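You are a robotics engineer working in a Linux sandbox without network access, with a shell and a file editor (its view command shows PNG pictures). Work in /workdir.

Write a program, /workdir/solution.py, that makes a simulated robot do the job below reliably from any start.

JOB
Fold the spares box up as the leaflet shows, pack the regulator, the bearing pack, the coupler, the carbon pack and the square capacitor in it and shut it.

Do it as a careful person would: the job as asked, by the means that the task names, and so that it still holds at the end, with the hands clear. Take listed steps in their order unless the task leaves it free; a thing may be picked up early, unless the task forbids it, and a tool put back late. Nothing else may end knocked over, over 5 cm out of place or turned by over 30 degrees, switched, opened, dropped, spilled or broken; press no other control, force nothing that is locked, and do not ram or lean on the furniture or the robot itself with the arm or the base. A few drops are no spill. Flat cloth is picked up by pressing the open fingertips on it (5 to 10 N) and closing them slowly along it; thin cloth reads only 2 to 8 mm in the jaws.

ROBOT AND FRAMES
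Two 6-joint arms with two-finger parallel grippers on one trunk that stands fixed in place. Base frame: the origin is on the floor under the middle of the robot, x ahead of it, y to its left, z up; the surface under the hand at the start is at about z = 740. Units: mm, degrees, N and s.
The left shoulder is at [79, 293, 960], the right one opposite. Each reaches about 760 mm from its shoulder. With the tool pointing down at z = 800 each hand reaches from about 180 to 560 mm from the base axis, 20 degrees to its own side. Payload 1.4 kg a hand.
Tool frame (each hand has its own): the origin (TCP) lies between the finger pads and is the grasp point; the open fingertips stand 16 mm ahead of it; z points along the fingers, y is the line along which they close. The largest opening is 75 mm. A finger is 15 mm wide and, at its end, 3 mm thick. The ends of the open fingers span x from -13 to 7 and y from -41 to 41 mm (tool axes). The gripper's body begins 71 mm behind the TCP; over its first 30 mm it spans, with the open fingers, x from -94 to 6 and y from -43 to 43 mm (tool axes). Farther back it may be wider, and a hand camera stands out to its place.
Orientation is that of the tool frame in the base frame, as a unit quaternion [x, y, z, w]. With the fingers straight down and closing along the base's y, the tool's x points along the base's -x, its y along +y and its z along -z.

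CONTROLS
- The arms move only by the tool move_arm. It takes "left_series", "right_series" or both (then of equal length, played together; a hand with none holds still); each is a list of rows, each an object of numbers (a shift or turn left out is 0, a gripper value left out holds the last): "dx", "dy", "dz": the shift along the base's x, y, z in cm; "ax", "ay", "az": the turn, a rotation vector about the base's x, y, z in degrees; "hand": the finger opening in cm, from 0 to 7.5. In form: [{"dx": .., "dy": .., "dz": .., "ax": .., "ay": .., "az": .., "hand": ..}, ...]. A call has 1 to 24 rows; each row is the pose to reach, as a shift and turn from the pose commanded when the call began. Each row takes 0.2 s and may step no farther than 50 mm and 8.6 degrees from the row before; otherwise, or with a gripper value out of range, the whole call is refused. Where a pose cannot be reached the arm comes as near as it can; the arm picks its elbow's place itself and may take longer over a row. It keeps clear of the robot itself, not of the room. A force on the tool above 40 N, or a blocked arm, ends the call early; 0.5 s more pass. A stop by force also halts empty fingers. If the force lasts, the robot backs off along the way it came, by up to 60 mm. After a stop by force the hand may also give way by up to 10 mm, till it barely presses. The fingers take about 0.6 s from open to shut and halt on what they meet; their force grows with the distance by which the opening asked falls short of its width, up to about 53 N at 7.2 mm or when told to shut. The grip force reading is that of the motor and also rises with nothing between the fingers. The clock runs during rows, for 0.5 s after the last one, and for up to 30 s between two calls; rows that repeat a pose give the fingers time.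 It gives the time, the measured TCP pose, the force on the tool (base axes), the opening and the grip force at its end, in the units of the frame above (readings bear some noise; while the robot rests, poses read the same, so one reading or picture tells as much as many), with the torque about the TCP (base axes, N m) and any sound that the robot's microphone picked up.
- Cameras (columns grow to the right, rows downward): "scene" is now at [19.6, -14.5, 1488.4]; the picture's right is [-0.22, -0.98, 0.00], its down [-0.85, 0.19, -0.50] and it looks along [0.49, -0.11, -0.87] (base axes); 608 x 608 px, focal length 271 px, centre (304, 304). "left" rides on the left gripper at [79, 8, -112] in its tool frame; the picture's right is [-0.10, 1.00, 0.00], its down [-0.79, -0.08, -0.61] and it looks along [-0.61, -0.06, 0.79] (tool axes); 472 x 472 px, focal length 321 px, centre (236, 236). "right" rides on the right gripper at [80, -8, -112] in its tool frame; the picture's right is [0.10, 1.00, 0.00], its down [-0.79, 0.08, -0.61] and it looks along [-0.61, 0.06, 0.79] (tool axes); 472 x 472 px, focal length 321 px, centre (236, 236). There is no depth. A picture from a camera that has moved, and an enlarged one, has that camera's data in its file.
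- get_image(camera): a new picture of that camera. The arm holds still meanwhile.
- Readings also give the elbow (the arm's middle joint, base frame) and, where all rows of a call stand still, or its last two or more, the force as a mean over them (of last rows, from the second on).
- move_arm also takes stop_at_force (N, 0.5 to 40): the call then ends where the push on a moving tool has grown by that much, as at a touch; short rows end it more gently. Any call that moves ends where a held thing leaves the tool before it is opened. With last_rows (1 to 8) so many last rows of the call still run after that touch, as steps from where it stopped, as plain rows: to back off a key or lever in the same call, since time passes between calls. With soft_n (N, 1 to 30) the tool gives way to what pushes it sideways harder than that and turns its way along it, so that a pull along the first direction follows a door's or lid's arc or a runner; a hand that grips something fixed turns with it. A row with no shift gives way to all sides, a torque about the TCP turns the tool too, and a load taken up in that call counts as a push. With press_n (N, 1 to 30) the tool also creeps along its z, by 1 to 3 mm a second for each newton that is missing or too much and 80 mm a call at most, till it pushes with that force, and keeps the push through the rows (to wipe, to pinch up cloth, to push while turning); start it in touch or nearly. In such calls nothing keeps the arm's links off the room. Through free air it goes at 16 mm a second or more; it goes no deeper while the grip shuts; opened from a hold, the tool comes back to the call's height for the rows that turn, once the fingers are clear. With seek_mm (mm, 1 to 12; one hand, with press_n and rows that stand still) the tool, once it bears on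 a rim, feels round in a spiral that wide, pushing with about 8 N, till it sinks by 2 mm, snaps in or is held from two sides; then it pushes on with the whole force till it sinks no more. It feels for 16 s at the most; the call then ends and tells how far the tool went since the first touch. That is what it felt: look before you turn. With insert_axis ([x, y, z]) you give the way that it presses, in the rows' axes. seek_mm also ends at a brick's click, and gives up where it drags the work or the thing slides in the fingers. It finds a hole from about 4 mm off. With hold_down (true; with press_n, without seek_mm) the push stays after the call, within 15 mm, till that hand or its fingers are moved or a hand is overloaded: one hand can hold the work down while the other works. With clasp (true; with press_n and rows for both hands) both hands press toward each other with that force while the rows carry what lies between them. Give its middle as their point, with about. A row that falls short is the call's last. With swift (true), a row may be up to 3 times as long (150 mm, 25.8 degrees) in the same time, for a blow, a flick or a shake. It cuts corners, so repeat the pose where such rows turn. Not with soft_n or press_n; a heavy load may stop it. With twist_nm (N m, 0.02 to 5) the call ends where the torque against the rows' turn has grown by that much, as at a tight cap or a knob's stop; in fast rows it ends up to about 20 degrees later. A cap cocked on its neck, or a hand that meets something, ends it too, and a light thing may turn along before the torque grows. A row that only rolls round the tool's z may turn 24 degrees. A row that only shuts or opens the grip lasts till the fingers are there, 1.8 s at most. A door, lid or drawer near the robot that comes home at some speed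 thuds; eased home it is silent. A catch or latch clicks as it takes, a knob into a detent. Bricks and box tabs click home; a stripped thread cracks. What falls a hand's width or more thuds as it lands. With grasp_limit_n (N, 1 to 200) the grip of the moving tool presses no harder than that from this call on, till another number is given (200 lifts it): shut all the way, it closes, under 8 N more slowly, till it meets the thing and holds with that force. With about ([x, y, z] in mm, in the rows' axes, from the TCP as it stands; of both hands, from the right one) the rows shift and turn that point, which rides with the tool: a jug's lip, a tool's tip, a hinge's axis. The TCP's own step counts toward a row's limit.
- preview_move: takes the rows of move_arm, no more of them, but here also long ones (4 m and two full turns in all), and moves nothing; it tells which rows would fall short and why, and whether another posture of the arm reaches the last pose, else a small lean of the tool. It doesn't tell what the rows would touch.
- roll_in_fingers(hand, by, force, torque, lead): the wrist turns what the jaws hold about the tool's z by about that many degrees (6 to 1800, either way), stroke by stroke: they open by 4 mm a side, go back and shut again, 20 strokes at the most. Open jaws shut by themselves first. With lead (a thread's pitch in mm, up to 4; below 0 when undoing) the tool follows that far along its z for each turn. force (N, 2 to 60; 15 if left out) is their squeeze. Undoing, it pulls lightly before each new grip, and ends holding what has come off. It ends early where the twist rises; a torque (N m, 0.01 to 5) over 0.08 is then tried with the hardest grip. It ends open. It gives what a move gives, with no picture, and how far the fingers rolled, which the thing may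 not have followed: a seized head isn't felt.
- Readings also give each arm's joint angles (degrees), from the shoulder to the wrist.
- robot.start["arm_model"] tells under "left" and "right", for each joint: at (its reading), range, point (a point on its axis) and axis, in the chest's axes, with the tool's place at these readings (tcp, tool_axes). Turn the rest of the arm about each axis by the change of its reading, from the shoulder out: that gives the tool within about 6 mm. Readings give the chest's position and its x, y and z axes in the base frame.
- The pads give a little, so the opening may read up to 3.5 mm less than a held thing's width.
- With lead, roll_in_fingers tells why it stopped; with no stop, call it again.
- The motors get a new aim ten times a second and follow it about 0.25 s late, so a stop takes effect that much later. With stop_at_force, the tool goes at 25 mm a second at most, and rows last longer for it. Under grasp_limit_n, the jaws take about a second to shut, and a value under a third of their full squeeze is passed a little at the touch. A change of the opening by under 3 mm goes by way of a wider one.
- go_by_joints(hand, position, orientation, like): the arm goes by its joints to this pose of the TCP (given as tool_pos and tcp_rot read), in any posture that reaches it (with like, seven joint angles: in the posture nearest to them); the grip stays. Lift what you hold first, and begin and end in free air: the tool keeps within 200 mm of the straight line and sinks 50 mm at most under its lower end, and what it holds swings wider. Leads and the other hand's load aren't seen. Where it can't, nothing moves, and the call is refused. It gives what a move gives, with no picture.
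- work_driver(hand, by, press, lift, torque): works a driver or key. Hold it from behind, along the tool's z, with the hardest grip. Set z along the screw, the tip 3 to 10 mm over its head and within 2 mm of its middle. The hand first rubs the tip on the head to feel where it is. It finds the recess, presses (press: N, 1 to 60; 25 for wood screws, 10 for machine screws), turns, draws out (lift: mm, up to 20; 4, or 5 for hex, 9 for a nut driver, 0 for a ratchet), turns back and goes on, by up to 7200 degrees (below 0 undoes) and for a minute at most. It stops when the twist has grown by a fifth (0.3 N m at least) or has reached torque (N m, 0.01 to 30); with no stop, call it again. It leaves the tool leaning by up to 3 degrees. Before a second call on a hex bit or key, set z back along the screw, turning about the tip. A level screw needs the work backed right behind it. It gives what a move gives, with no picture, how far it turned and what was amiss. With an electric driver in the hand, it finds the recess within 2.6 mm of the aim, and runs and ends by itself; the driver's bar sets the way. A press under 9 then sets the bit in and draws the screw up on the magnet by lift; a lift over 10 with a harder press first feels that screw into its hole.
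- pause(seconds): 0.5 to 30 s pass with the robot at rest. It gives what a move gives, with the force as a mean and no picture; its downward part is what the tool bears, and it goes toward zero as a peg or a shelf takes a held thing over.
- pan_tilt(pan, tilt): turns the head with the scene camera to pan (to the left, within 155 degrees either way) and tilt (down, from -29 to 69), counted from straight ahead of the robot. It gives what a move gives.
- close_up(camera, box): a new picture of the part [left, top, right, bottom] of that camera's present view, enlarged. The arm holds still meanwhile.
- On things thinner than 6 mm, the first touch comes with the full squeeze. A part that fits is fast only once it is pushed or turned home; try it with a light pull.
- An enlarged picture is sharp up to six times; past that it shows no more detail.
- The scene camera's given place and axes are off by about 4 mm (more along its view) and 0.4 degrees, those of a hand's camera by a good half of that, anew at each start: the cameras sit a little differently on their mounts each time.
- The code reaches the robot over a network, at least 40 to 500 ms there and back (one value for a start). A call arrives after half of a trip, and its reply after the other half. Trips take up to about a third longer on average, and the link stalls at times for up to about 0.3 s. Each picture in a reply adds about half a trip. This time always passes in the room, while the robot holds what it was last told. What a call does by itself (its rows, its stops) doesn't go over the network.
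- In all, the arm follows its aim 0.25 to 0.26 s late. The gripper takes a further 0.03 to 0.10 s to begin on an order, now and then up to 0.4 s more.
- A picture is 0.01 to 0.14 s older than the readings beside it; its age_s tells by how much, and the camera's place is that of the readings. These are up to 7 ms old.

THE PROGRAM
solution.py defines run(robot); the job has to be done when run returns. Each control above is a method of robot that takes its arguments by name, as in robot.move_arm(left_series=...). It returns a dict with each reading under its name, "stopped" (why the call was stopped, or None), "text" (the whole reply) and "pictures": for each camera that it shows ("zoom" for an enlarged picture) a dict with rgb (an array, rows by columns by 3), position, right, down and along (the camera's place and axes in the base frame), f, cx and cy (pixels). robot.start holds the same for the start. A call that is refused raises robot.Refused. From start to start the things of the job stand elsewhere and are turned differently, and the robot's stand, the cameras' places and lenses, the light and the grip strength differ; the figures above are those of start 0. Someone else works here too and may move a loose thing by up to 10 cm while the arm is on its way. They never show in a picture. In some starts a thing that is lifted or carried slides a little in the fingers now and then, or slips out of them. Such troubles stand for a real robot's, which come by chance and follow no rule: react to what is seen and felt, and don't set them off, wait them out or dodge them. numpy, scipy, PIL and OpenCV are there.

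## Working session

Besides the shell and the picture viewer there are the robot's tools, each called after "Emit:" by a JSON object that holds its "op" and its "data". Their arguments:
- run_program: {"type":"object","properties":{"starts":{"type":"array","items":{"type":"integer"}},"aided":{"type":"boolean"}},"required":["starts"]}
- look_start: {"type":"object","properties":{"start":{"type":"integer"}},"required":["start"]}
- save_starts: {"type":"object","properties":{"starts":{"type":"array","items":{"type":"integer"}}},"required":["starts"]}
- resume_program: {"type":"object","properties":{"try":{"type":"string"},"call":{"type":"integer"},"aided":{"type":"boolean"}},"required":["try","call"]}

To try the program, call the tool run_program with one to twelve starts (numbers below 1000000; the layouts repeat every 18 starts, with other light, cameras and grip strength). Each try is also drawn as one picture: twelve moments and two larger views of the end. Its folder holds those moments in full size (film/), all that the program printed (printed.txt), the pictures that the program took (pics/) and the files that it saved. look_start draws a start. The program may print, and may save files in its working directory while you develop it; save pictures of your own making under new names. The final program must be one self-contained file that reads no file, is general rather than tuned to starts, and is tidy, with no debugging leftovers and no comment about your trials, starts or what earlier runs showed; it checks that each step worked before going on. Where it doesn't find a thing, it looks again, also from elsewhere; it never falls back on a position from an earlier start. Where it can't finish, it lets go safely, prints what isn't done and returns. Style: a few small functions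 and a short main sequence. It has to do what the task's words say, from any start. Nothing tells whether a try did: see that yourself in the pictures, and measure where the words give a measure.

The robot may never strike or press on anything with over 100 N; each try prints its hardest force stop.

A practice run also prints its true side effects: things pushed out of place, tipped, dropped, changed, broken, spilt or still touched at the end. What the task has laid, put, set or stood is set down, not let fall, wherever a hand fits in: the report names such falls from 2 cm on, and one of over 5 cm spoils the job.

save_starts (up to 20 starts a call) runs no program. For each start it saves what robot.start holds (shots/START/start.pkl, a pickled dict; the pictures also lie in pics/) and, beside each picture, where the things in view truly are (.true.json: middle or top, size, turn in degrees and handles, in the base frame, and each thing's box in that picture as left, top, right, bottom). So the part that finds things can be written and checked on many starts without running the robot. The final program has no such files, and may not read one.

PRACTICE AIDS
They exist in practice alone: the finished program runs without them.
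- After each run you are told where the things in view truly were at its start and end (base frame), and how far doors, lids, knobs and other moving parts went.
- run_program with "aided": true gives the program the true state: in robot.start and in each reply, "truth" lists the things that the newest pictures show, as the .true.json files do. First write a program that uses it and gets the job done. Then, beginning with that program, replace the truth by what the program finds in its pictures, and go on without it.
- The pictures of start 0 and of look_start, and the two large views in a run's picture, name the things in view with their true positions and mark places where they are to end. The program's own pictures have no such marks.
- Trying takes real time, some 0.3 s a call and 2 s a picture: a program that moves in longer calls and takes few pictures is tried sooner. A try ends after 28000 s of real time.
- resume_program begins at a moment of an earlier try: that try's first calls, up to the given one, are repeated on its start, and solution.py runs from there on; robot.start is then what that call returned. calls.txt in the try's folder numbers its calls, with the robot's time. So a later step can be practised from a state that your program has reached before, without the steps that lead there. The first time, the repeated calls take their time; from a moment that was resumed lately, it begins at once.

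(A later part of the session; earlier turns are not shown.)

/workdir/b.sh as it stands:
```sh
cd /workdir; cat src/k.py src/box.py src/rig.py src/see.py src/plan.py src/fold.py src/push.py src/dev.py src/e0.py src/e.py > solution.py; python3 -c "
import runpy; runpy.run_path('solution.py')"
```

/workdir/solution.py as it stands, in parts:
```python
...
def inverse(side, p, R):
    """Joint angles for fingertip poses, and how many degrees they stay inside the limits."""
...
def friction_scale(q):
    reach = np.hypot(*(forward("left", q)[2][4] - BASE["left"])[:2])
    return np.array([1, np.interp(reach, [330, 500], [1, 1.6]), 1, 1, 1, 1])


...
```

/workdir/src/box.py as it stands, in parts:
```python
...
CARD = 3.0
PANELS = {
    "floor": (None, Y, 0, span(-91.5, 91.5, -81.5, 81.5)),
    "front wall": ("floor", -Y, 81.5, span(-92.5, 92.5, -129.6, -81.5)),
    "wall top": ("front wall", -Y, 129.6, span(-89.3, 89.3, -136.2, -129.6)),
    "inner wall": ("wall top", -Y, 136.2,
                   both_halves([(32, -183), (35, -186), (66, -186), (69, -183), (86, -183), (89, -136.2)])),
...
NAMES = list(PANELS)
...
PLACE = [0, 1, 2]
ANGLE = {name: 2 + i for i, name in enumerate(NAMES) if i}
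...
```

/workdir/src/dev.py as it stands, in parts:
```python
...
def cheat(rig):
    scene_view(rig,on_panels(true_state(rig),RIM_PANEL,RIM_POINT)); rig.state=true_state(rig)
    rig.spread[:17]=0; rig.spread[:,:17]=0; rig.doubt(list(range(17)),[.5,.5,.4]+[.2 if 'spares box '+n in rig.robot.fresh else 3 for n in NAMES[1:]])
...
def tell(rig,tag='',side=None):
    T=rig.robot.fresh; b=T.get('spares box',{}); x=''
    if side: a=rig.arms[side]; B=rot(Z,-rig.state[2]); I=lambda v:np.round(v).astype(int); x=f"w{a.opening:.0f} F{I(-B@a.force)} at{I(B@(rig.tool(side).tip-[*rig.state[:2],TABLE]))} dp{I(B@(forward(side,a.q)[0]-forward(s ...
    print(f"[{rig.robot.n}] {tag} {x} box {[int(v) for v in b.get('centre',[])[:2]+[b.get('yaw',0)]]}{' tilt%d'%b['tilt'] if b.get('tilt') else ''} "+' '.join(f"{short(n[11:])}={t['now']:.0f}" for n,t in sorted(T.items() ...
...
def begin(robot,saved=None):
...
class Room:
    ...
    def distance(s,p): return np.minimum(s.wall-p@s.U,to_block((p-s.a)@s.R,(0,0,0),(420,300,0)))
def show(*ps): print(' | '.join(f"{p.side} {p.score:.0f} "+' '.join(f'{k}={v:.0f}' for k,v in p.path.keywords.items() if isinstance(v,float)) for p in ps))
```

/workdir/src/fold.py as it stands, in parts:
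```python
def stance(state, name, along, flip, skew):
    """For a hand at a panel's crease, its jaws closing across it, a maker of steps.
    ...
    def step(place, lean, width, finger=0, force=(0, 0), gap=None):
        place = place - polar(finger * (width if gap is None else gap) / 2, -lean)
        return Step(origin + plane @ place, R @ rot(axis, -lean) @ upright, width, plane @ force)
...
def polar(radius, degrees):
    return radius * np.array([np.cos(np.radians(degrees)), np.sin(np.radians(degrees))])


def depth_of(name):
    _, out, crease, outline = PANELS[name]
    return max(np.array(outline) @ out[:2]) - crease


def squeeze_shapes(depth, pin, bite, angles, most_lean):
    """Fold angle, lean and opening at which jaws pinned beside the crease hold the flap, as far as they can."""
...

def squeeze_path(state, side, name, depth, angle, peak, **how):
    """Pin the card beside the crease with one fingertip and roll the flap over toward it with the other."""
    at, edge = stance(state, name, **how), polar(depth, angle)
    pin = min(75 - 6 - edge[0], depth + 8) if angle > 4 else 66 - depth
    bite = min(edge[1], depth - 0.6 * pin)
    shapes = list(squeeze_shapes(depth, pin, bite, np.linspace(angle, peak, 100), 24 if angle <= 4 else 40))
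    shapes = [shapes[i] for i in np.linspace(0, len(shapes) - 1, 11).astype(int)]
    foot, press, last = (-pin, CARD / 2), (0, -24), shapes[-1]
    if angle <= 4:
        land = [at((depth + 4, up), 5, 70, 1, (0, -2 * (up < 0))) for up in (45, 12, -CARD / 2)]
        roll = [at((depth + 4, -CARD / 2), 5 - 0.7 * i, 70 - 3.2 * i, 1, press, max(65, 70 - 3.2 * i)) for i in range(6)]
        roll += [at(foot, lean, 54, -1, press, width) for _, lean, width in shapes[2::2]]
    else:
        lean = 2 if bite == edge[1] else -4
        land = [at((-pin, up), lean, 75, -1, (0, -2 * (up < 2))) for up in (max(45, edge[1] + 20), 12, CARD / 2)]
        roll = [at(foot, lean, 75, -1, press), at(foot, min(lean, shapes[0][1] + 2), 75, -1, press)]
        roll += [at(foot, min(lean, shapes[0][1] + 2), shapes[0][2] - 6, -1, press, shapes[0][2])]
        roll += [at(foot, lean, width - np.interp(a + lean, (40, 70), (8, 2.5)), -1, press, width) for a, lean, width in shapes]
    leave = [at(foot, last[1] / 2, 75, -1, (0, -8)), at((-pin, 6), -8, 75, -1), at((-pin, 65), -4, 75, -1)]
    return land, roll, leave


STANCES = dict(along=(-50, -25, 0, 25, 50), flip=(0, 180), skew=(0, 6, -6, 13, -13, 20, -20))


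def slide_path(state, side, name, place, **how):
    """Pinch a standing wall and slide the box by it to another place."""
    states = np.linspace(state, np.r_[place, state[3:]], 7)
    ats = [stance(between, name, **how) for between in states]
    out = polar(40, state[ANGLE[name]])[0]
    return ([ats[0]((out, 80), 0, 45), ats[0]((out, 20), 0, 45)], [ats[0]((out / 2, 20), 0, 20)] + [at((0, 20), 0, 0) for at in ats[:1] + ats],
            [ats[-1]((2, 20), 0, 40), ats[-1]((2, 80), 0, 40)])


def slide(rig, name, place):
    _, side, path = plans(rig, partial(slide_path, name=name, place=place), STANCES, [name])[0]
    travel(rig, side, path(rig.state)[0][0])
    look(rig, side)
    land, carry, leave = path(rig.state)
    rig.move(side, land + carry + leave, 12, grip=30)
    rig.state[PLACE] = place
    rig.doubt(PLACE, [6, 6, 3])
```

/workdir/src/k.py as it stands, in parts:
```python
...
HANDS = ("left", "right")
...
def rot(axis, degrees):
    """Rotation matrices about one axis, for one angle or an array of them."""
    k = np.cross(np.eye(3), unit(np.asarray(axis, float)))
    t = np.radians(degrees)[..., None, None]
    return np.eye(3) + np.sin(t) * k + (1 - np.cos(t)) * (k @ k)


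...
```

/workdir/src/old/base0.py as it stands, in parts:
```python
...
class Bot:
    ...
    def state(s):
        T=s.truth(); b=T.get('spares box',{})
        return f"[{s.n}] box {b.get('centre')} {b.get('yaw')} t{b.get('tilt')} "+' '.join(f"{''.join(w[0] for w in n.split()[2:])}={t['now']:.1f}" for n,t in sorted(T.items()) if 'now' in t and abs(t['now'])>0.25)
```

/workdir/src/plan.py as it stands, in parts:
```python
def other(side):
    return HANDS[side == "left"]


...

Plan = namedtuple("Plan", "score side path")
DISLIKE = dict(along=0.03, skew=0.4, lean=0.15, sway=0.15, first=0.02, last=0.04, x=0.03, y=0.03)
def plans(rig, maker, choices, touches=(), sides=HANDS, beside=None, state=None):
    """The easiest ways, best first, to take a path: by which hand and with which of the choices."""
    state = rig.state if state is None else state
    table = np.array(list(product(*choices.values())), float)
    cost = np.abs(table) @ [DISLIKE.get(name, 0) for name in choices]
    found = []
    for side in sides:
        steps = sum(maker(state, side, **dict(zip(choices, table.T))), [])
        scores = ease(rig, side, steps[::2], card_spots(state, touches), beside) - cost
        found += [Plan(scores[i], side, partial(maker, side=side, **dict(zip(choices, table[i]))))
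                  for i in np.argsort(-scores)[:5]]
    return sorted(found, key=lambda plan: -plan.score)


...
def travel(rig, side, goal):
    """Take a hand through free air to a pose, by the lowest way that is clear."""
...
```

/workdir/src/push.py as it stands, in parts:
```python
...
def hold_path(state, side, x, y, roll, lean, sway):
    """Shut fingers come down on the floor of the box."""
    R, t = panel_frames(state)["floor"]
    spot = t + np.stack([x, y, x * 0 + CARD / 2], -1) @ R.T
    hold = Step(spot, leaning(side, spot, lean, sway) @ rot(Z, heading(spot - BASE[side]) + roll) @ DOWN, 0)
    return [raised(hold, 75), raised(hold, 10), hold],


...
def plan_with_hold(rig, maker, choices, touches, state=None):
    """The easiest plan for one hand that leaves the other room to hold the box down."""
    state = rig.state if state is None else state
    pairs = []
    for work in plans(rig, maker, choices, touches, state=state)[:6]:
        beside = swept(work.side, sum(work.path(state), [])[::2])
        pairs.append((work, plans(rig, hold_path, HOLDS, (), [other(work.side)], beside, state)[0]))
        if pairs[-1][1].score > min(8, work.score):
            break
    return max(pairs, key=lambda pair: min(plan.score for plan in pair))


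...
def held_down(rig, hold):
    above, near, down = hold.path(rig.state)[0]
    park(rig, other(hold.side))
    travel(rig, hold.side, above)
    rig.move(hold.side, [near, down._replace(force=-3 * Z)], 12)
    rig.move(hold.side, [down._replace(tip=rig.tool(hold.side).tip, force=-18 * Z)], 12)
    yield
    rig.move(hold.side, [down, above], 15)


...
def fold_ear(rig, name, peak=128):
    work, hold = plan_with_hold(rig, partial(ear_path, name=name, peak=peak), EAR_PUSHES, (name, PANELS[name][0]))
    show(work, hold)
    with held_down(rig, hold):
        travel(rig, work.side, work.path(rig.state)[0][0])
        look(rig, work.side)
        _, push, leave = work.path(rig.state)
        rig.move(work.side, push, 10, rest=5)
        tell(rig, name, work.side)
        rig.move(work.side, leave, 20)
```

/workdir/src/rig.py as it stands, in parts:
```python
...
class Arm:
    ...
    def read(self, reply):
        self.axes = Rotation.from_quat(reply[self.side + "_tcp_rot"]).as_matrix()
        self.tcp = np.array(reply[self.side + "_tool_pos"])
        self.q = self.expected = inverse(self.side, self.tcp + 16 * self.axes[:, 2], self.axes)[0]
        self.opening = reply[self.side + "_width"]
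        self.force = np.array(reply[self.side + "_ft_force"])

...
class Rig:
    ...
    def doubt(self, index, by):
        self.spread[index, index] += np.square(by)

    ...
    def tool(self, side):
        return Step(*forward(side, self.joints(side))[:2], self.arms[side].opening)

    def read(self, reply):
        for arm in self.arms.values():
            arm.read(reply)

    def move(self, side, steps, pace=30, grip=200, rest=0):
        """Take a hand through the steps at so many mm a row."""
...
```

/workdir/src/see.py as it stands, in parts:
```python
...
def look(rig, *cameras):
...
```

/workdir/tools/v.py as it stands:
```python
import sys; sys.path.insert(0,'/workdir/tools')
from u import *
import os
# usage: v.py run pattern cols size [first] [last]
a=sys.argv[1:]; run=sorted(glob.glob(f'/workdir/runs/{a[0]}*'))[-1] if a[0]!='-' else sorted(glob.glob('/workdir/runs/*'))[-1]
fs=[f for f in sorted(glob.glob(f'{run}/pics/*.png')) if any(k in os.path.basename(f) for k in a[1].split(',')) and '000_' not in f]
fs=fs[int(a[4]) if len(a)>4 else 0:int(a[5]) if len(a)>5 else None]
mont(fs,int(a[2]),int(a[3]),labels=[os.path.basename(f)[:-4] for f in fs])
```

Emit:
{"op": "resume_program", "data": {"try": "027_start12", "call": 141, "aided": true}}

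```text
start 12: the program ran to its end; ended at 455 s after 19 calls; force stops 0; side effects: spares box front is still touched; picture: runs/028_start12/film.png
truly, at the start (base frame, mm): spares box middle [421.0, -156.0, 741.0], turned 153.0 degrees; regulator middle [669.0, -109.0, 756.0], turned -48.0 degrees; spares box inside top [420.0, -157.0, 743.0], turned 153.0 degrees; bearing pack middle [592.0, 174.0, 749.0], turned 11.0 degrees; coupler middle [712.0, -67.0, 750.0], turned 134.0 degrees; carbon pack middle [556.0, 54.0, 750.0], turned 9.0 degrees; square capacitor middle [629.0, 18.0, 757.0], turned -178.0 degrees; spares box back wall middle [373.0, -250.0, 741.0], turned to -0.0 degrees (shut 90.0, open 0.0); spares box left back ear middle [476.0, -302.0, 741.0], turned to 0.0 degrees (shut 90.0, open 0.0); spares box lid middle [327.0, -339.0, 741.0], turned to 0.0 degrees (shut 90.0, open 0.0); spares box right back ear middle [270.0, -197.0, 741.0], turned to 0.0 degrees (shut 90.0, open 0.0); spares box left side middle [524.0, -209.0, 741.0], turned to 0.0 degrees (shut 90.0, open 0.0); spares box right side middle [318.0, -103.0, 741.0], turned to 0.0 degrees (shut 90.0, open 0.0); spares box left lid wing middle [419.0, -390.0, 741.0], turned to 0.0 degrees (shut 90.0, open 0.0); spares box right lid wing middle [232.0, -294.0, 741.0], turned to 0.0 degrees (shut 90.0, open 0.0); spares box front wall middle [469.0, -62.0, 741.0], turned to -0.0 degrees (shut 90.0, open 0.0)
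truly, at the end (base frame, mm): spares box middle [333.0, -166.0, 741.0], turned 125.0 degrees; regulator middle [669.0, -109.0, 756.0], turned -48.0 degrees; spares box inside top [332.0, -167.0, 743.0], turned 125.0 degrees; bearing pack middle [592.0, 174.0, 749.0], turned 11.0 degrees; coupler middle [712.0, -67.0, 750.0], turned 134.0 degrees; carbon pack middle [556.0, 54.0, 750.0], turned 9.0 degrees; square capacitor middle [629.0, 18.0, 757.0], turned -178.0 degrees; spares box inner wall middle [464.0, -73.0, 742.0], turned to -0.3 degrees (shut 90.0, open 0.0); spares box wall top middle [442.0, -88.0, 741.0], turned to 0.8 degrees (shut 90.0, open 0.0); spares box front wall middle [419.0, -104.0, 741.0], turned to -0.1 degrees (shut 90.0, open 0.0); spares box left front ear middle [442.0, -169.0, 768.0], turned to 73.2 degrees (shut 90.0, open 0.0); spares box right front ear middle [365.0, -61.0, 769.0], turned to 73.3 degrees (shut 90.0, open 0.0); spares box left side middle [388.0, -242.0, 766.0], turned to 84.5 degrees (shut 90.0, open 0.0); spares box right side middle [278.0, -89.0, 766.0], turned to 83.3 degrees (shut 90.0, open 0.0); spares box left back ear middle [302.0, -273.0, 768.0], turned to 69.1 degrees (shut 90.0, open 0.0); spares box right back ear middle [222.0, -160.0, 768.0], turned to 69.7 degrees (shut 90.0, open 0.0)
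truly, parts that move: spares box back wall turns from 90 (shut) to 0 (open) degrees: -0 at the start, -0.4 to -0 on the way, -0 at the end; spares box left back ear turns from 90 (shut) to 0 (open) degrees: 0 at the start, 0 to 130.1 on the way, 69.1 at the end; spares box lid turns from 90 (shut) to 0 (open) degrees: 0 at the start, 0 to 0.3 on the way, 0 at the end; spares box right back ear turns from 90 (shut) to 0 (open) degrees: 0 at the start, 0 to 70.4 on the way, 69.7 at the end; spares box left side turns from 90 (shut) to 0 (open) degrees: 0 at the start, 0 to 88.3 on the way, 84.5 at the end; spares box right side turns from 90 (shut) to 0 (open) degrees: 0 at the start, 0 to 83.4 on the way, 83.3 at the end; spares box left lid wing turns from 90 (shut) to 0 (open) degrees: 0 at the start, 0 to 0.1 on the way, 0.1 at the end; spares box right lid wing turns from 90 (shut) to 0 (open) degrees: 0 at the start, 0 to 0.1 on the way, 0.1 at the end
right 18 depth=53 along=0 flip=180 skew=6
[145] land w70 F[ 0  3 -9] at[   0 -148    6] dp[0 4 3] box [333, -165, 125] lbe=69 lfe=73 ls=84 rbe=70 rfe=73 rs=83
[147] 70 g0.0 lean 4.6 w70 F[  1   4 -22] at[   2 -147    4] dp[1 1 0] box [333, -165, 125] 
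[149] 64 g0.1 lean 3.1 w63 F[ -1   3 -21] at[   0 -150    2] dp[ 0  1 -1] box [333, -166, 125] 
[151] 57 g0.1 lean 1.5 w57 F[ -1   3 -21] at[   0 -151    0] dp[ 0 -1 -2] box [333, -166, 125] 
[153] 54 g1.4 lean 1.1 w54 F[  0   5 -20] at[   1 -152    0] dp[ 0 -1 -2] box [333, -166, 125] 
[155] 54 g0.1 lean -3.2 w54 F[ -1   7 -19] at[   0 -149    2] dp[-1 -3 -4] box [333, -166, 125] 
[157] 54 g0.0 lean -7.8 w54 F[ -2   7 -16] at[   0 -149    4] dp[ 0 -3 -4] box [333, -166, 125] 
[159] 54 g0.1 lean -13.7 w53 F[ -1   7 -12] at[   0 -149    7] dp[ 0 -4 -4] box [333, -166, 125]
```

```bash
cd /workdir && python3 tools/v.py 028 zoom 3 480 1
```

```text
(no output)
```

View /workdir/view/a.png

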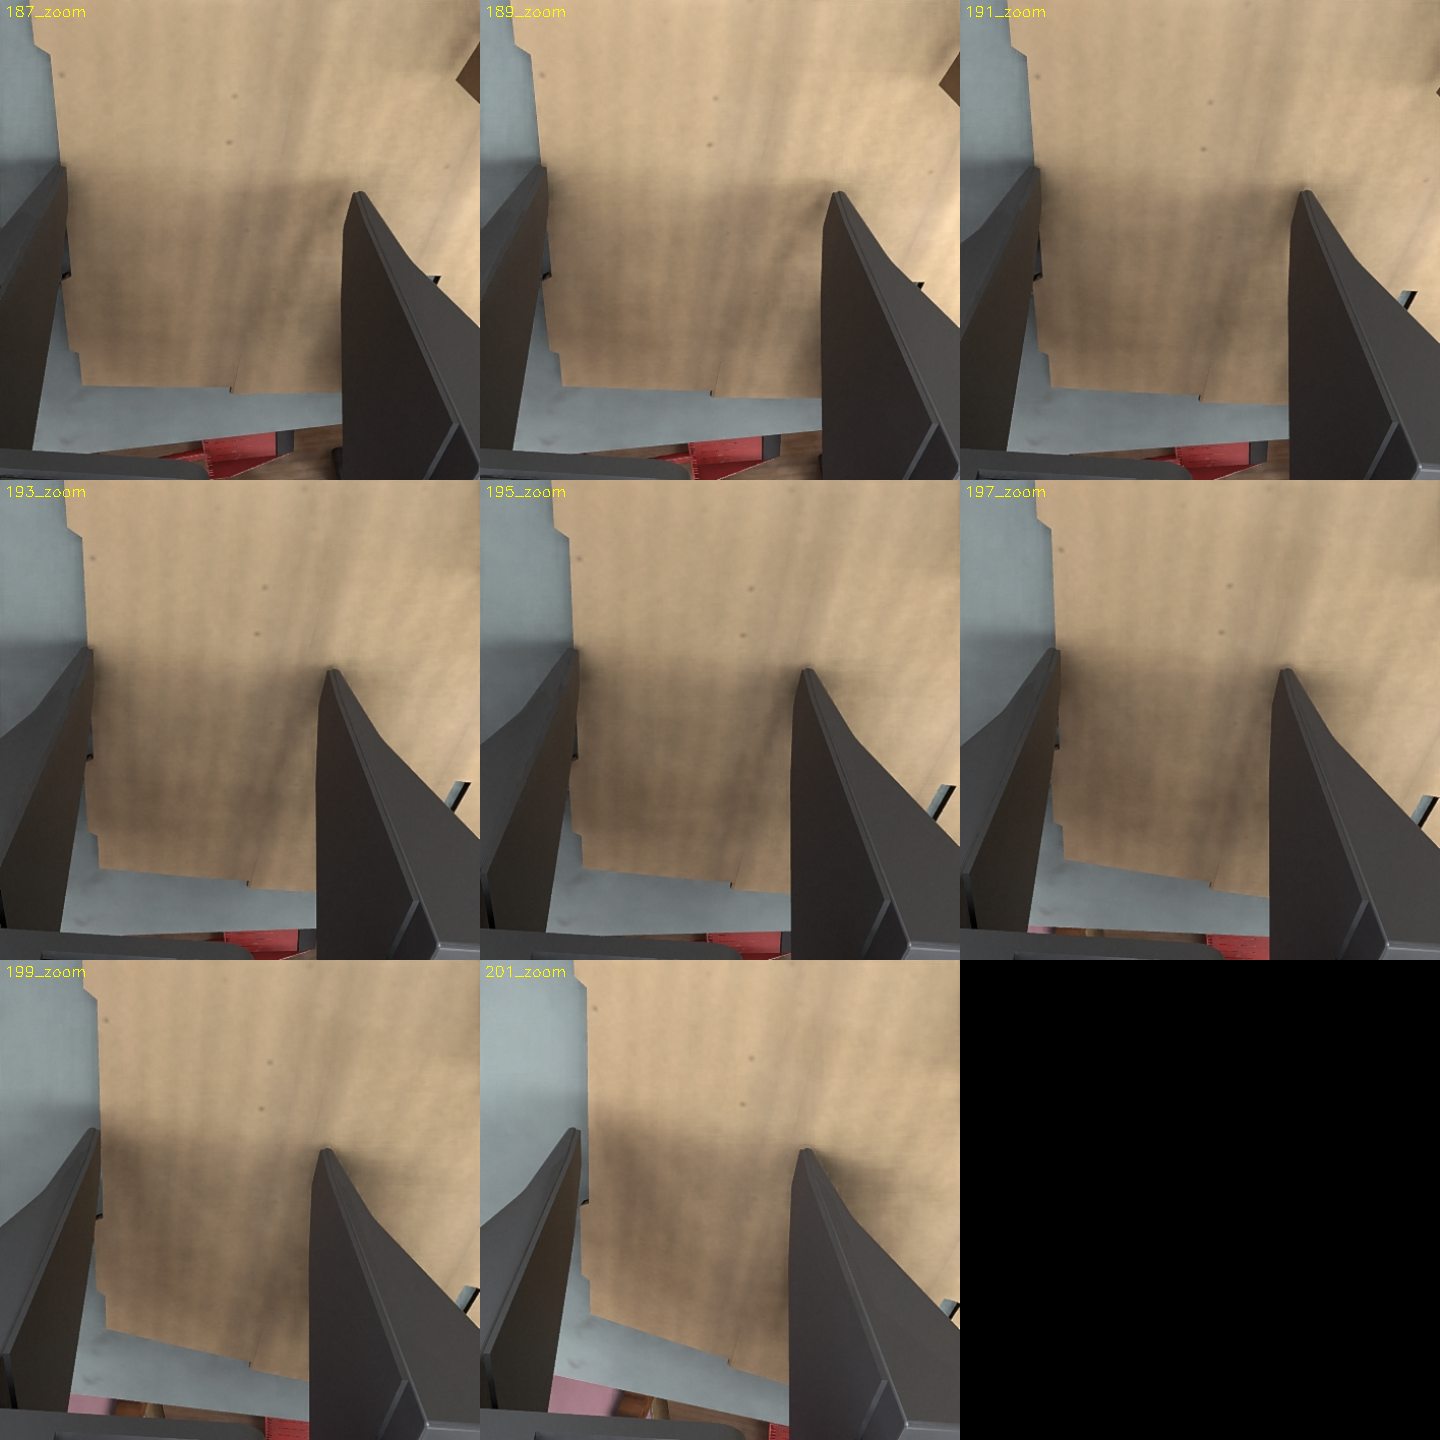

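```bash
cd /workdir && python3 - <<'E'
s=open('src/plan.py').read()
s=s.replace('"score side path"','"score side how"').replace("partial(maker, side=side, **dict(zip(choices, table[i]))))\n                  for i in","dict(zip(choices, table[i]))) for i in")
s+='''

def approach(rig, maker, plan):
    """Go to the head of a planned path, look from there, and give the path for what is seen."""
    travel(rig, plan.side, maker(rig.state, plan.side, **plan.how)[0][0])
    look(rig, plan.side)
    return maker(rig.state, plan.side, **plan.how)
'''
open('src/plan.py','w').write(s)
s=open('src/push.py').read()
s=s.replace("sum(work.path(state), [])","sum(maker(state, work.side, **work.how), [])").replace("hold.path(rig.state)[0]","hold_path(rig.state, hold.side, **hold.how)[0]")
s=s.replace("""    work, hold = plan_with_hold(rig, partial(ear_path, name=name, peak=peak), EAR""","""    path = partial(ear_path, name=name, peak=peak)
    work, hold = plan_with_hold(rig, path, EAR""").replace("""        travel(rig, work.side, work.path(rig.state)[0][0])
        look(rig, work.side)
        _, push, leave = work.path(rig.state)
""","""        _, push, leave = approach(rig, path, work)
""")
open('src/push.py','w').write(s)
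s=open('src/dev.py').read()
s=s.replace("p.path.keywords.items()","p.how.items()")
open('src/dev.py','w').write(s)
s=open('src/fold.py').read()
s=s[:s.index("def squeeze_path")]+'''STANCES = dict(along=(-50, -25, 0, 25, 50), flip=(0, 180), skew=(0, 6, -6, 13, -13, 20, -20))
PRESS = (0, -25)


def let_go(at, foot, lean):
    return [at(foot, lean / 2, 75, -1, (0, -8)), at((foot[0], 6), -8, 75, -1), at((foot[0], 65), -4, 75, -1)]


def shifted(steps, shift):
    return [step._replace(tip=step.tip + shift) for step in steps]


def touch_down(rig, side, land):
    """Land, and tell how far beside its aim the hand has come to stand."""
    rig.move(side, land[1:], 7)
    return (rig.tool(side).tip - land[-1].tip) * (1, 1, 0)


def peel_path(state, side, name, depth, width=62, **how):
    """Clamp a flat flap between a fingertip at its edge and one that pins the card, and tip it up."""
    at, foot = stance(state, name, **how), (depth + 4 - width, CARD / 2)
    return ([at((depth + 4, up), 6, 75, 1) for up in (55, 12, -CARD / 2)],
            [at(foot, lean, width - 9, -1, PRESS, width) for lean in (-3, -12, -22, -31)], let_go(at, foot, -31))


def peel(rig, name, depth, plan, lean=3.5):
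    side, arm, path = plan.side, rig.arms[plan.side], partial(peel_path, name=name, depth=depth)
    shift = touch_down(rig, side, approach(rig, path, plan)[0])
    edge = partial(stance(rig.state, name, **plan.how), (depth + 4, -CARD / 2), finger=1, force=PRESS)
    while arm.grip < 11 and arm.opening > depth:
        steps = [edge(lean, arm.width), edge(lean, arm.width - 3.5)]
        rig.move(side, shifted(steps, shift), 12, grip=16, rest=1)
        print(f"{lean:.1f}:{arm.opening:.0f}/{arm.grip}", end=" ")
        lean -= np.interp(arm.grip, (1, 3, 7), (1, 0.5, 0.2))
    _, roll, leave = path(rig.state, side, width=arm.opening, **plan.how)
    rig.move(side, shifted(roll, shift), 10, grip=16)
    tell(rig, 'peel', side)
    rig.move(side, shifted(leave, shift), 20)


def squeeze_path(state, side, name, depth, angle, peak, **how):
    """Pin the card beside the crease with one fingertip and roll the flap over toward it with the other."""
    at, edge = stance(state, name, **how), polar(depth, angle)
    pin = min(75 - 6 - edge[0], depth + 8)
    bite = min(edge[1], depth - 0.6 * pin)
    shapes = list(squeeze_shapes(depth, pin, bite, np.linspace(angle, peak, 100), 40))
    shapes = [shapes[i] for i in np.linspace(0, len(shapes) - 1, 11).astype(int)]
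    foot, lean = (-pin, CARD / 2), 2 if bite == edge[1] else -4
    start = min(lean, shapes[0][1] + 2)
    land = [at((-pin, up), lean, 75, -1) for up in (max(55, edge[1] + 20), 12, CARD / 2)]
    roll = [at(foot, lean, 75, -1, PRESS), at(foot, start, 75, -1, PRESS),
            at(foot, start, shapes[0][2] - 6, -1, PRESS, shapes[0][2])]
    roll += [at(foot, lean, width - np.interp(a + lean, (40, 70), (8, 2.5)), -1, PRESS, width) for a, lean, width in shapes]
    return land, roll, let_go(at, foot, shapes[-1][1])


def slide_path(state, side, name, place, **how):
    """Pinch a standing wall and slide the box by it to another place."""
    ats = [stance(between, name, **how) for between in np.linspace(state, np.r_[place, state[3:]], 7)]
    out = polar(40, state[ANGLE[name]])[0]
    return ([ats[0]((out, 80), 0, 45), ats[0]((out, 18), 0, 45), ats[0]((out / 2, 18), 0, 15), ats[0]((0, 18), 0, 0)],
            [at((0, 24), 0, 0) for at in ats],
            [ats[-1]((0, 18), 0, 0), ats[-1]((2, 18), 0, 40), ats[-1]((2, 80), 0, 40)])


def slide(rig, name, place):
    path = partial(slide_path, name=name, place=place)
    plan = plans(rig, path, STANCES, [name])[0]
    for steps in approach(rig, path, plan):
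        rig.move(plan.side, steps, 12, grip=30, rest=2)
    rig.state[PLACE] = place
    rig.doubt(PLACE, [6, 6, 3])
'''
open('src/fold.py','w').write(s)
s=open('src/rig.py').read()
s=s.replace('''        self.opening = reply[self.side + "_width"]
''','''        self.opening, self.grip = reply[self.side + "_width"], reply[self.side + "_gripper_force"]
''')
open('src/rig.py','w').write(s)
E
cat > src/e0.py <<'E'

def fold(rig,name,goal,sides=HANDS,wait=10,D=None,along=STANCES['along'],n=6):
    D=D or depth_of(name); ang=lambda:rig.state[ANGLE[name]]+(rig.state[ANGLE['inner wall']] if name=='wall top' else 0)
    family=[m for m in NAMES if name in (m,PANELS[m][0],PANELS.get(PANELS[m][0],[0])[0])]
    for k in range(n):
        if ang()>goal-5: break
        path=partial(squeeze_path,name=name,depth=D,angle=ang(),peak=min(175,(goal+14)/.7)) if ang()>5 else partial(peel_path,name=name,depth=D)
        p=plans(rig,path,dict(STANCES,along=along),family,sides)[0]; show(p); h=p.side
        if ang()<=5: peel(rig,name,D,p)
        else:
            land,roll,leave=approach(rig,path,p); shift=touch_down(rig,h,land)
            rig.move(h,shifted(roll,shift),12,grip=15 if ang()<20 else 25); tell(rig,f'cmdw {roll[-1].width:.0f}',h)
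            if ang()>20: rig.robot.pause(seconds=wait)
            rig.move(h,shifted(leave,shift),20)
        cheat(rig); tell(rig,'    ')
E
cat > src/e.py <<'E'

def run(robot):
    rig=begin(robot,('027',141)); rig.room=Room(625,(615,-35),(690,380))
    try:
        cheat(rig)
        fold(rig,'wall top',60,('right',),wait=1,D=53.4,along=(-15,0,15),n=4)
    except Trouble as e: print(e)
E
sh b.sh
```

```text
(no output)
```

Emit:
{"op": "resume_program", "data": {"try": "027_start12", "call": 141, "aided": true}}

```text
start 12: the program ran to its end; ended at 538 s after 52 calls; force stops 0; side effects: none; picture: runs/029_start12/film.png
truly, at the start (base frame, mm): spares box middle [421.0, -156.0, 741.0], turned 153.0 degrees; regulator middle [669.0, -109.0, 756.0], turned -48.0 degrees; spares box inside top [420.0, -157.0, 743.0], turned 153.0 degrees; bearing pack middle [592.0, 174.0, 749.0], turned 11.0 degrees; coupler middle [712.0, -67.0, 750.0], turned 134.0 degrees; carbon pack middle [556.0, 54.0, 750.0], turned 9.0 degrees; square capacitor middle [629.0, 18.0, 757.0], turned -178.0 degrees; spares box back wall middle [373.0, -250.0, 741.0], turned to -0.0 degrees (shut 90.0, open 0.0); spares box left back ear middle [476.0, -302.0, 741.0], turned to 0.0 degrees (shut 90.0, open 0.0); spares box lid middle [327.0, -339.0, 741.0], turned to 0.0 degrees (shut 90.0, open 0.0); spares box right back ear middle [270.0, -197.0, 741.0], turned to 0.0 degrees (shut 90.0, open 0.0); spares box left side middle [524.0, -209.0, 741.0], turned to 0.0 degrees (shut 90.0, open 0.0); spares box right side middle [318.0, -103.0, 741.0], turned to 0.0 degrees (shut 90.0, open 0.0); spares box left lid wing middle [419.0, -390.0, 741.0],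 turned to 0.0 degrees (shut 90.0, open 0.0); spares box right lid wing middle [232.0, -294.0, 741.0], turned to 0.0 degrees (shut 90.0, open 0.0); spares box front wall middle [469.0, -62.0, 741.0], turned to -0.0 degrees (shut 90.0, open 0.0)
truly, at the end (base frame, mm): spares box middle [334.0, -165.0, 742.0], turned 125.0 degrees; regulator middle [669.0, -109.0, 756.0], turned -48.0 degrees; spares box inside top [333.0, -166.0, 743.0], turned 125.0 degrees; bearing pack middle [592.0, 174.0, 749.0], turned 11.0 degrees; coupler middle [712.0, -67.0, 750.0], turned 134.0 degrees; carbon pack middle [556.0, 54.0, 750.0], turned 9.0 degrees; square capacitor middle [629.0, 18.0, 757.0], turned -178.0 degrees; spares box inner wall middle [465.0, -73.0, 742.0], turned to -0.5 degrees (shut 90.0, open 0.0); spares box wall top middle [443.0, -88.0, 742.0], turned to 0.9 degrees (shut 90.0, open 0.0); spares box front wall middle [420.0, -104.0, 742.0], turned to -0.0 degrees (shut 90.0, open 0.0); spares box right front ear middle [366.0, -61.0, 769.0], turned to 73.2 degrees (shut 90.0, open 0.0); spares box left front ear middle [443.0, -169.0, 768.0], turned to 73.1 degrees (shut 90.0, open 0.0); spares box right side middle [280.0, -88.0, 766.0], turned to 83.3 degrees (shut 90.0, open 0.0); spares box left side middle [389.0, -242.0, 766.0], turned to 84.4 degrees (shut 90.0, open 0.0); spares box right back ear middle [223.0, -160.0, 768.0], turned to 69.6 degrees (shut 90.0, open 0.0); spares box left back ear middle [302.0, -272.0, 768.0], turned to 68.9 degrees (shut 90.0, open 0.0)
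truly, parts that move: spares box back wall turns from 90 (shut) to 0 (open) degrees: -0 at the start, -0 to -0 on the way, -0 at the end; spares box left back ear turns from 90 (shut) to 0 (open) degrees: 0 at the start, 0 to 69.1 on the way, 68.9 at the end; spares box lid turns from 90 (shut) to 0 (open) degrees: 0 at the start, 0 to 0 on the way, 0 at the end; spares box right back ear turns from 90 (shut) to 0 (open) degrees: 0 at the start, 0 to 69.7 on the way, 69.6 at the end; spares box left side turns from 90 (shut) to 0 (open) degrees: 0 at the start, 0 to 84.5 on the way, 84.4 at the end; spares box right side turns from 90 (shut) to 0 (open) degrees: 0 at the start, 0 to 83.3 on the way, 83.3 at the end; spares box left lid wing turns from 90 (shut) to 0 (open) degrees: 0 at the start, 0 to 0 on the way, 0 at the end; spares box right lid wing turns from 90 (shut) to 0 (open) degrees: 0 at the start, 0 to 0 on the way, 0 at the end
right 12 along=-15 flip=0 skew=-13
3.5:71/0.2 2.5:68/0.1 1.5:66/3.7 1.1:64/10.3 0.9:62/12.6 [152] peel w53 F[ 0  7 -6] at[  15 -146   17] dp[ 1  3 -4] box [332, -167, 126] lbe=69 lfe=73 ls=84 rbe=70 rfe=73 rs=83
[154]       box [331, -167, 126] 
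right 12 along=-15 flip=0 skew=-13
3.5:71/0.1 2.5:67/0.0 1.5:64/0.1 0.5:61/0.0 -0.5:58/3.0 -1.0:55/1.9 -1.8:52/6.7 [165] peel w44 F[ 0  6 -9] at[  16 -145   13] dp[ 1  9 -4] box [331, -167, 126] 
[167]       box [332, -167, 126] 
right 12 along=-15 flip=0 skew=-13
3.5:71/0.0 2.5:68/0.0 1.5:64/0.0 0.5:61/0.1 -0.5:59/3.2 -1.0:55/3.3 -1.5:53/5.1 [178] peel w44 F[ -1   4 -11] at[  15 -144   14] dp[ 1 11 -4] box [332, -167, 125] 
[180]       box [333, -166, 125] 
right 12 along=-15 flip=0 skew=-13
3.5:71/0.1 2.5:68/0.0 1.5:64/0.1 0.5:61/0.0 -0.5:58/4.5 -0.9:54/2.4 -1.5:52/4.6 [191] peel w42 F[  1   4 -10] at[  16 -144   13] dp[ 1 10 -4] box [333, -166, 125] 
[193]       box [334, -165, 125]
```

```bash
cd /workdir && cat > src/e.py <<'E'

def run(robot):
    rig=begin(robot,('027',141)); rig.room=Room(625,(615,-35),(690,380))
    try:
        cheat(rig); name='wall top'; depth=53.4
        for sk,fl in ((0,180),(0,0)):
            path=partial(peel_path,name=name,depth=depth)
            plan=plans(rig,path,dict(along=(0,),flip=(fl,),skew=(sk,)),NAMES,['right'])[0]; show(plan); side=plan.side; arm=rig.arms[side]; lean=3.5
            shift = touch_down(rig, side, approach(rig, path, plan)[0]); at=stance(rig.state, name, **plan.how)
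            edge = partial(at, (depth + 4, -CARD / 2), finger=1, force=PRESS)
            z=lambda:rig.robot.close_up(camera=side,box=[140,170,220,250] if fl else [270,180,350,260])
            while arm.grip < 11 and arm.opening > depth:
                steps = [edge(lean, arm.width), edge(lean, arm.width - 3.5)]
                rig.move(side, shifted(steps, shift), 12, grip=16, rest=1)
                print(f"{lean:.1f}:{arm.opening:.0f}/{arm.grip}", end=" ")
                lean -= np.interp(arm.grip, (1, 3, 7), (1, 0.5, 0.2))
            w=arm.opening; foot=(depth+4-w,1.5); z(); print()
            for l in (1,2,3.5,5,8,14):
                rig.move(side,shifted([at(foot,lean-l,w-9,-1,PRESS,w)],shift),12,grip=16); a=rot(Z,-rig.state[2])@rig.tool(side).axes[:,2]
                tell(rig,f'g{arm.grip} lean {np.degrees(a[1]):.1f}',side); z()
            rig.move(side,shifted(let_go(at,foot,-14),shift),20); cheat(rig)
    except Trouble as e: print(e)
E
sh b.sh
```

```text
(no output)
```

Emit:
{"op": "resume_program", "data": {"try": "027_start12", "call": 141, "aided": true}}

```text
start 12: the program ran to its end; ended at 501 s after 51 calls; force stops 0; side effects: none; picture: runs/030_start12/film.png
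truly, at the start (base frame, mm): spares box middle [421.0, -156.0, 741.0], turned 153.0 degrees; regulator middle [669.0, -109.0, 756.0], turned -48.0 degrees; spares box inside top [420.0, -157.0, 743.0], turned 153.0 degrees; bearing pack middle [592.0, 174.0, 749.0], turned 11.0 degrees; coupler middle [712.0, -67.0, 750.0], turned 134.0 degrees; carbon pack middle [556.0, 54.0, 750.0], turned 9.0 degrees; square capacitor middle [629.0, 18.0, 757.0], turned -178.0 degrees; spares box back wall middle [373.0, -250.0, 741.0], turned to -0.0 degrees (shut 90.0, open 0.0); spares box left back ear middle [476.0, -302.0, 741.0], turned to 0.0 degrees (shut 90.0, open 0.0); spares box lid middle [327.0, -339.0, 741.0], turned to 0.0 degrees (shut 90.0, open 0.0); spares box right back ear middle [270.0, -197.0, 741.0], turned to 0.0 degrees (shut 90.0, open 0.0); spares box left side middle [524.0, -209.0, 741.0], turned to 0.0 degrees (shut 90.0, open 0.0); spares box right side middle [318.0, -103.0, 741.0], turned to 0.0 degrees (shut 90.0, open 0.0); spares box left lid wing middle [419.0, -390.0, 741.0], turned to 0.0 degrees (shut 90.0, open 0.0); spares box right lid wing middle [232.0, -294.0, 741.0], turned to 0.0 degrees (shut 90.0, open 0.0); spares box front wall middle [469.0, -62.0, 741.0], turned to -0.0 degrees (shut 90.0, open 0.0)
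truly, at the end (base frame, mm): spares box middle [332.0, -166.0, 742.0], turned 126.0 degrees; regulator middle [669.0, -109.0, 756.0], turned -48.0 degrees; spares box inside top [331.0, -167.0, 743.0], turned 126.0 degrees; bearing pack middle [592.0, 174.0, 749.0], turned 11.0 degrees; coupler middle [712.0, -67.0, 750.0], turned 134.0 degrees; carbon pack middle [556.0, 54.0, 750.0], turned 9.0 degrees; square capacitor middle [629.0, 18.0, 757.0], turned -178.0 degrees; spares box inner wall middle [462.0, -73.0, 742.0], turned to -0.7 degrees (shut 90.0, open 0.0); spares box wall top middle [440.0, -89.0, 742.0], turned to 0.9 degrees (shut 90.0, open 0.0); spares box front wall middle [418.0, -105.0, 742.0], turned to -0.0 degrees (shut 90.0, open 0.0); spares box left front ear middle [441.0, -170.0, 768.0], turned to 73.1 degrees (shut 90.0, open 0.0); spares box right front ear middle [364.0, -62.0, 769.0], turned to 73.4 degrees (shut 90.0, open 0.0); spares box left side middle [387.0, -243.0, 766.0], turned to 84.4 degrees (shut 90.0, open 0.0); spares box right side middle [277.0, -90.0, 766.0], turned to 83.3 degrees (shut 90.0, open 0.0); spares box right back ear middle [221.0, -161.0, 768.0], turned to 69.6 degrees (shut 90.0, open 0.0); spares box left back ear middle [301.0, -274.0, 768.0], turned to 69.0 degrees (shut 90.0, open 0.0)
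truly, parts that move: spares box back wall turns from 90 (shut) to 0 (open) degrees: -0 at the start, -0 to -0 on the way, -0 at the end; spares box left back ear turns from 90 (shut) to 0 (open) degrees: 0 at the start, 0 to 69.1 on the way, 69 at the end; spares box lid turns from 90 (shut) to 0 (open) degrees: 0 at the start, 0 to 0 on the way, 0 at the end; spares box right back ear turns from 90 (shut) to 0 (open) degrees: 0 at the start, 0 to 69.7 on the way, 69.6 at the end; spares box left side turns from 90 (shut) to 0 (open) degrees: 0 at the start, 0 to 84.5 on the way, 84.4 at the end; spares box right side turns from 90 (shut) to 0 (open) degrees: 0 at the start, 0 to 83.3 on the way, 83.3 at the end; spares box left lid wing turns from 90 (shut) to 0 (open) degrees: 0 at the start, 0 to 0 on the way, 0 at the end; spares box right lid wing turns from 90 (shut) to 0 (open) degrees: 0 at the start, 0 to 0 on the way, 0 at the end
right 20 along=0 flip=180 skew=0
3.5:71/0.2 2.5:68/0.2 1.5:67/9.1 1.3:66/10.9 1.1:66/10.6 0.9:63/12.6 
[153] g10.4 lean 0.4 w62 F[ -1   7 -20] at[   0 -149   -1] dp[ 0  4 -4] box [334, -165, 125] iw=2 lbe=69 lfe=73 ls=84 rbe=70 rfe=73 rs=83 wt=2
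[155] g10.5 lean -0.6 w62 F[  0   8 -20] at[   1 -149    0] dp[ 1  4 -4] box [334, -165, 125] 
[157] g9.8 lean -2.1 w62 F[  0   9 -18] at[   0 -149    1] dp[-1  5 -4] box [334, -165, 125] iw=3 wt=4
[159] g16.1 lean -3.2 w62 F[ -1  10 -17] at[   1 -148    2] dp[ 0  5 -4] box [334, -165, 125] iw=4
[161] g11.1 lean -6.5 w61 F[  1   8 -15] at[   0 -147    4] dp[ 0  6 -3] box [334, -165, 125] iw=6 wt=7
[163] g0.1 lean -12.7 w55 F[  0   7 -14] at[   1 -148    7] dp[ 1  5 -3] box [333, -166, 126] iw=-0 wt=1
right 20 along=0 flip=0 skew=0
3.5:71/0.1 2.5:68/0.0 1.5:64/0.0 0.5:61/0.0 -0.5:59/4.7 -0.9:55/2.2 -1.6:51/4.4 
[179] g0.0 lean -1.0 w43 F[  1   6 -19] at[   0 -147    0] dp[ 0 11 -4] box [332, -166, 126] 
[181] g0.0 lean -1.6 w43 F[ -1   7 -20] at[  -1 -147    0] dp[ 0 12 -5] box [332, -166, 126] 
[183] g0.0 lean -3.1 w43 F[  1   7 -19] at[  -1 -147    1] dp[-1 12 -4] box [332, -166, 126] 
[185] g0.0 lean -4.6 w43 F[  0   7 -17] at[  -1 -148    2] dp[-1 11 -4] box [332, -166, 126] 
[187] g0.1 lean -7.6 w43 F[  0   6 -17] at[  -1 -147    3] dp[-1 11 -4] box [332, -166, 126] 
[189] g0.1 lean -13.5 w42 F[ -1   7 -15] at[  -1 -147    6] dp[-1 11 -4] box [332, -166, 126]
```

```bash
cd /workdir && python3 tools/v.py 030 zoom 8 190 1
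```

```text
(no output)
```

View /workdir/view/a.png

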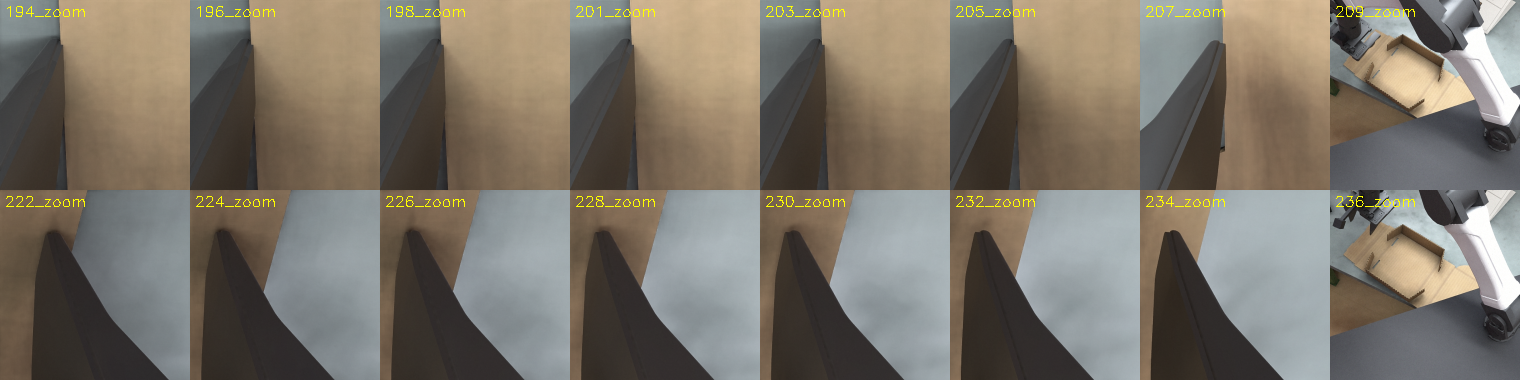

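```bash
cd /workdir && cat > /tmp/b.py <<'E'
import runpy,json,glob,numpy as np
G=runpy.run_path('solution.py'); globals().update(G)
np.set_printoptions(precision=2)
for h in HANDS:
    D=[]
    for f in sorted(glob.glob('runs/0[123]*start12/log.jsonl')):
        last=None
        for l in open(f):
            d=json.loads(l)
            if d.get('call')!='move_arm' or 'arms' not in d or d['stopped'] or 'out of reach' in d['text']: continue
            a={k:np.array(v) for k,v in d['arms'][h].items()}
            moved=last is None or np.abs(last-a['goal']).max()>.01; last=a['goal']
            if not moved or np.abs(a['load']).max()>0 or d[h+'_tool_pos'][2]<790 or not a['way'].any(): continue
            R=Rotation.from_quat(d[h+'_tcp_rot']).as_matrix(); q=inverse(h,d[h+'_tool_pos']+16*R[:,2],R)[0]
            D.append((a['told']-q,a['way'],q,a['goal']-q,friction_scale(q)))
    e,w,q,g,fs=map(np.array,zip(*D)); print(h,len(e))
    for j in range(6):
        print(j,*[f"{s:+d}: n{m.sum()} told-q {e[m,j].mean():.2f}±{e[m,j].std():.2f} goal-q {g[m,j].mean():.2f}±{g[m,j].std():.2f} |" for s in(1,-1) for m in [w[:,j]*s>.95] if m.sum()])
E
python3 /tmp/b.py
```

```text
left 45
0 +1: n21 told-q 0.28±0.28 goal-q -0.14±0.28 | -1: n17 told-q -0.46±0.11 goal-q -0.04±0.11 |
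1 +1: n24 told-q 1.50±0.48 goal-q -0.14±0.26 | -1: n21 told-q -1.34±0.73 goal-q 0.13±0.49 |
2 +1: n16 told-q 0.78±0.43 goal-q -0.32±0.43 | -1: n26 told-q -1.41±0.30 goal-q -0.31±0.30 |
3 +1: n24 told-q 1.41±0.58 goal-q 0.26±0.58 | -1: n21 told-q -1.04±0.56 goal-q 0.11±0.56 |
4 +1: n10 told-q 0.92±0.25 goal-q -0.13±0.25 | -1: n21 told-q -1.13±0.18 goal-q -0.08±0.18 |
5 +1: n19 told-q 0.93±0.19 goal-q 0.03±0.19 | -1: n22 told-q -0.91±0.24 goal-q -0.01±0.24 |
right 113
0 +1: n63 told-q 0.49±0.60 goal-q 0.07±0.60 | -1: n46 told-q -0.42±0.85 goal-q -0.00±0.85 |
1 +1: n40 told-q 2.45±1.75 goal-q 0.79±1.70 | -1: n73 told-q -1.61±0.40 goal-q -0.13±0.36 |
2 +1: n46 told-q 0.75±0.26 goal-q -0.35±0.26 | -1: n67 told-q -1.50±1.93 goal-q -0.40±1.93 |
3 +1: n72 told-q 1.63±1.26 goal-q 0.66±1.85 | -1: n40 told-q -1.06±0.55 goal-q 0.09±0.55 |
4 +1: n59 told-q 1.35±1.05 goal-q 0.30±1.05 | -1: n46 told-q -1.41±1.62 goal-q -0.36±1.62 |
5 +1: n65 told-q 3.47±11.05 goal-q 2.57±11.05 | -1: n43 told-q -1.42±2.51 goal-q -0.52±2.51 |
```

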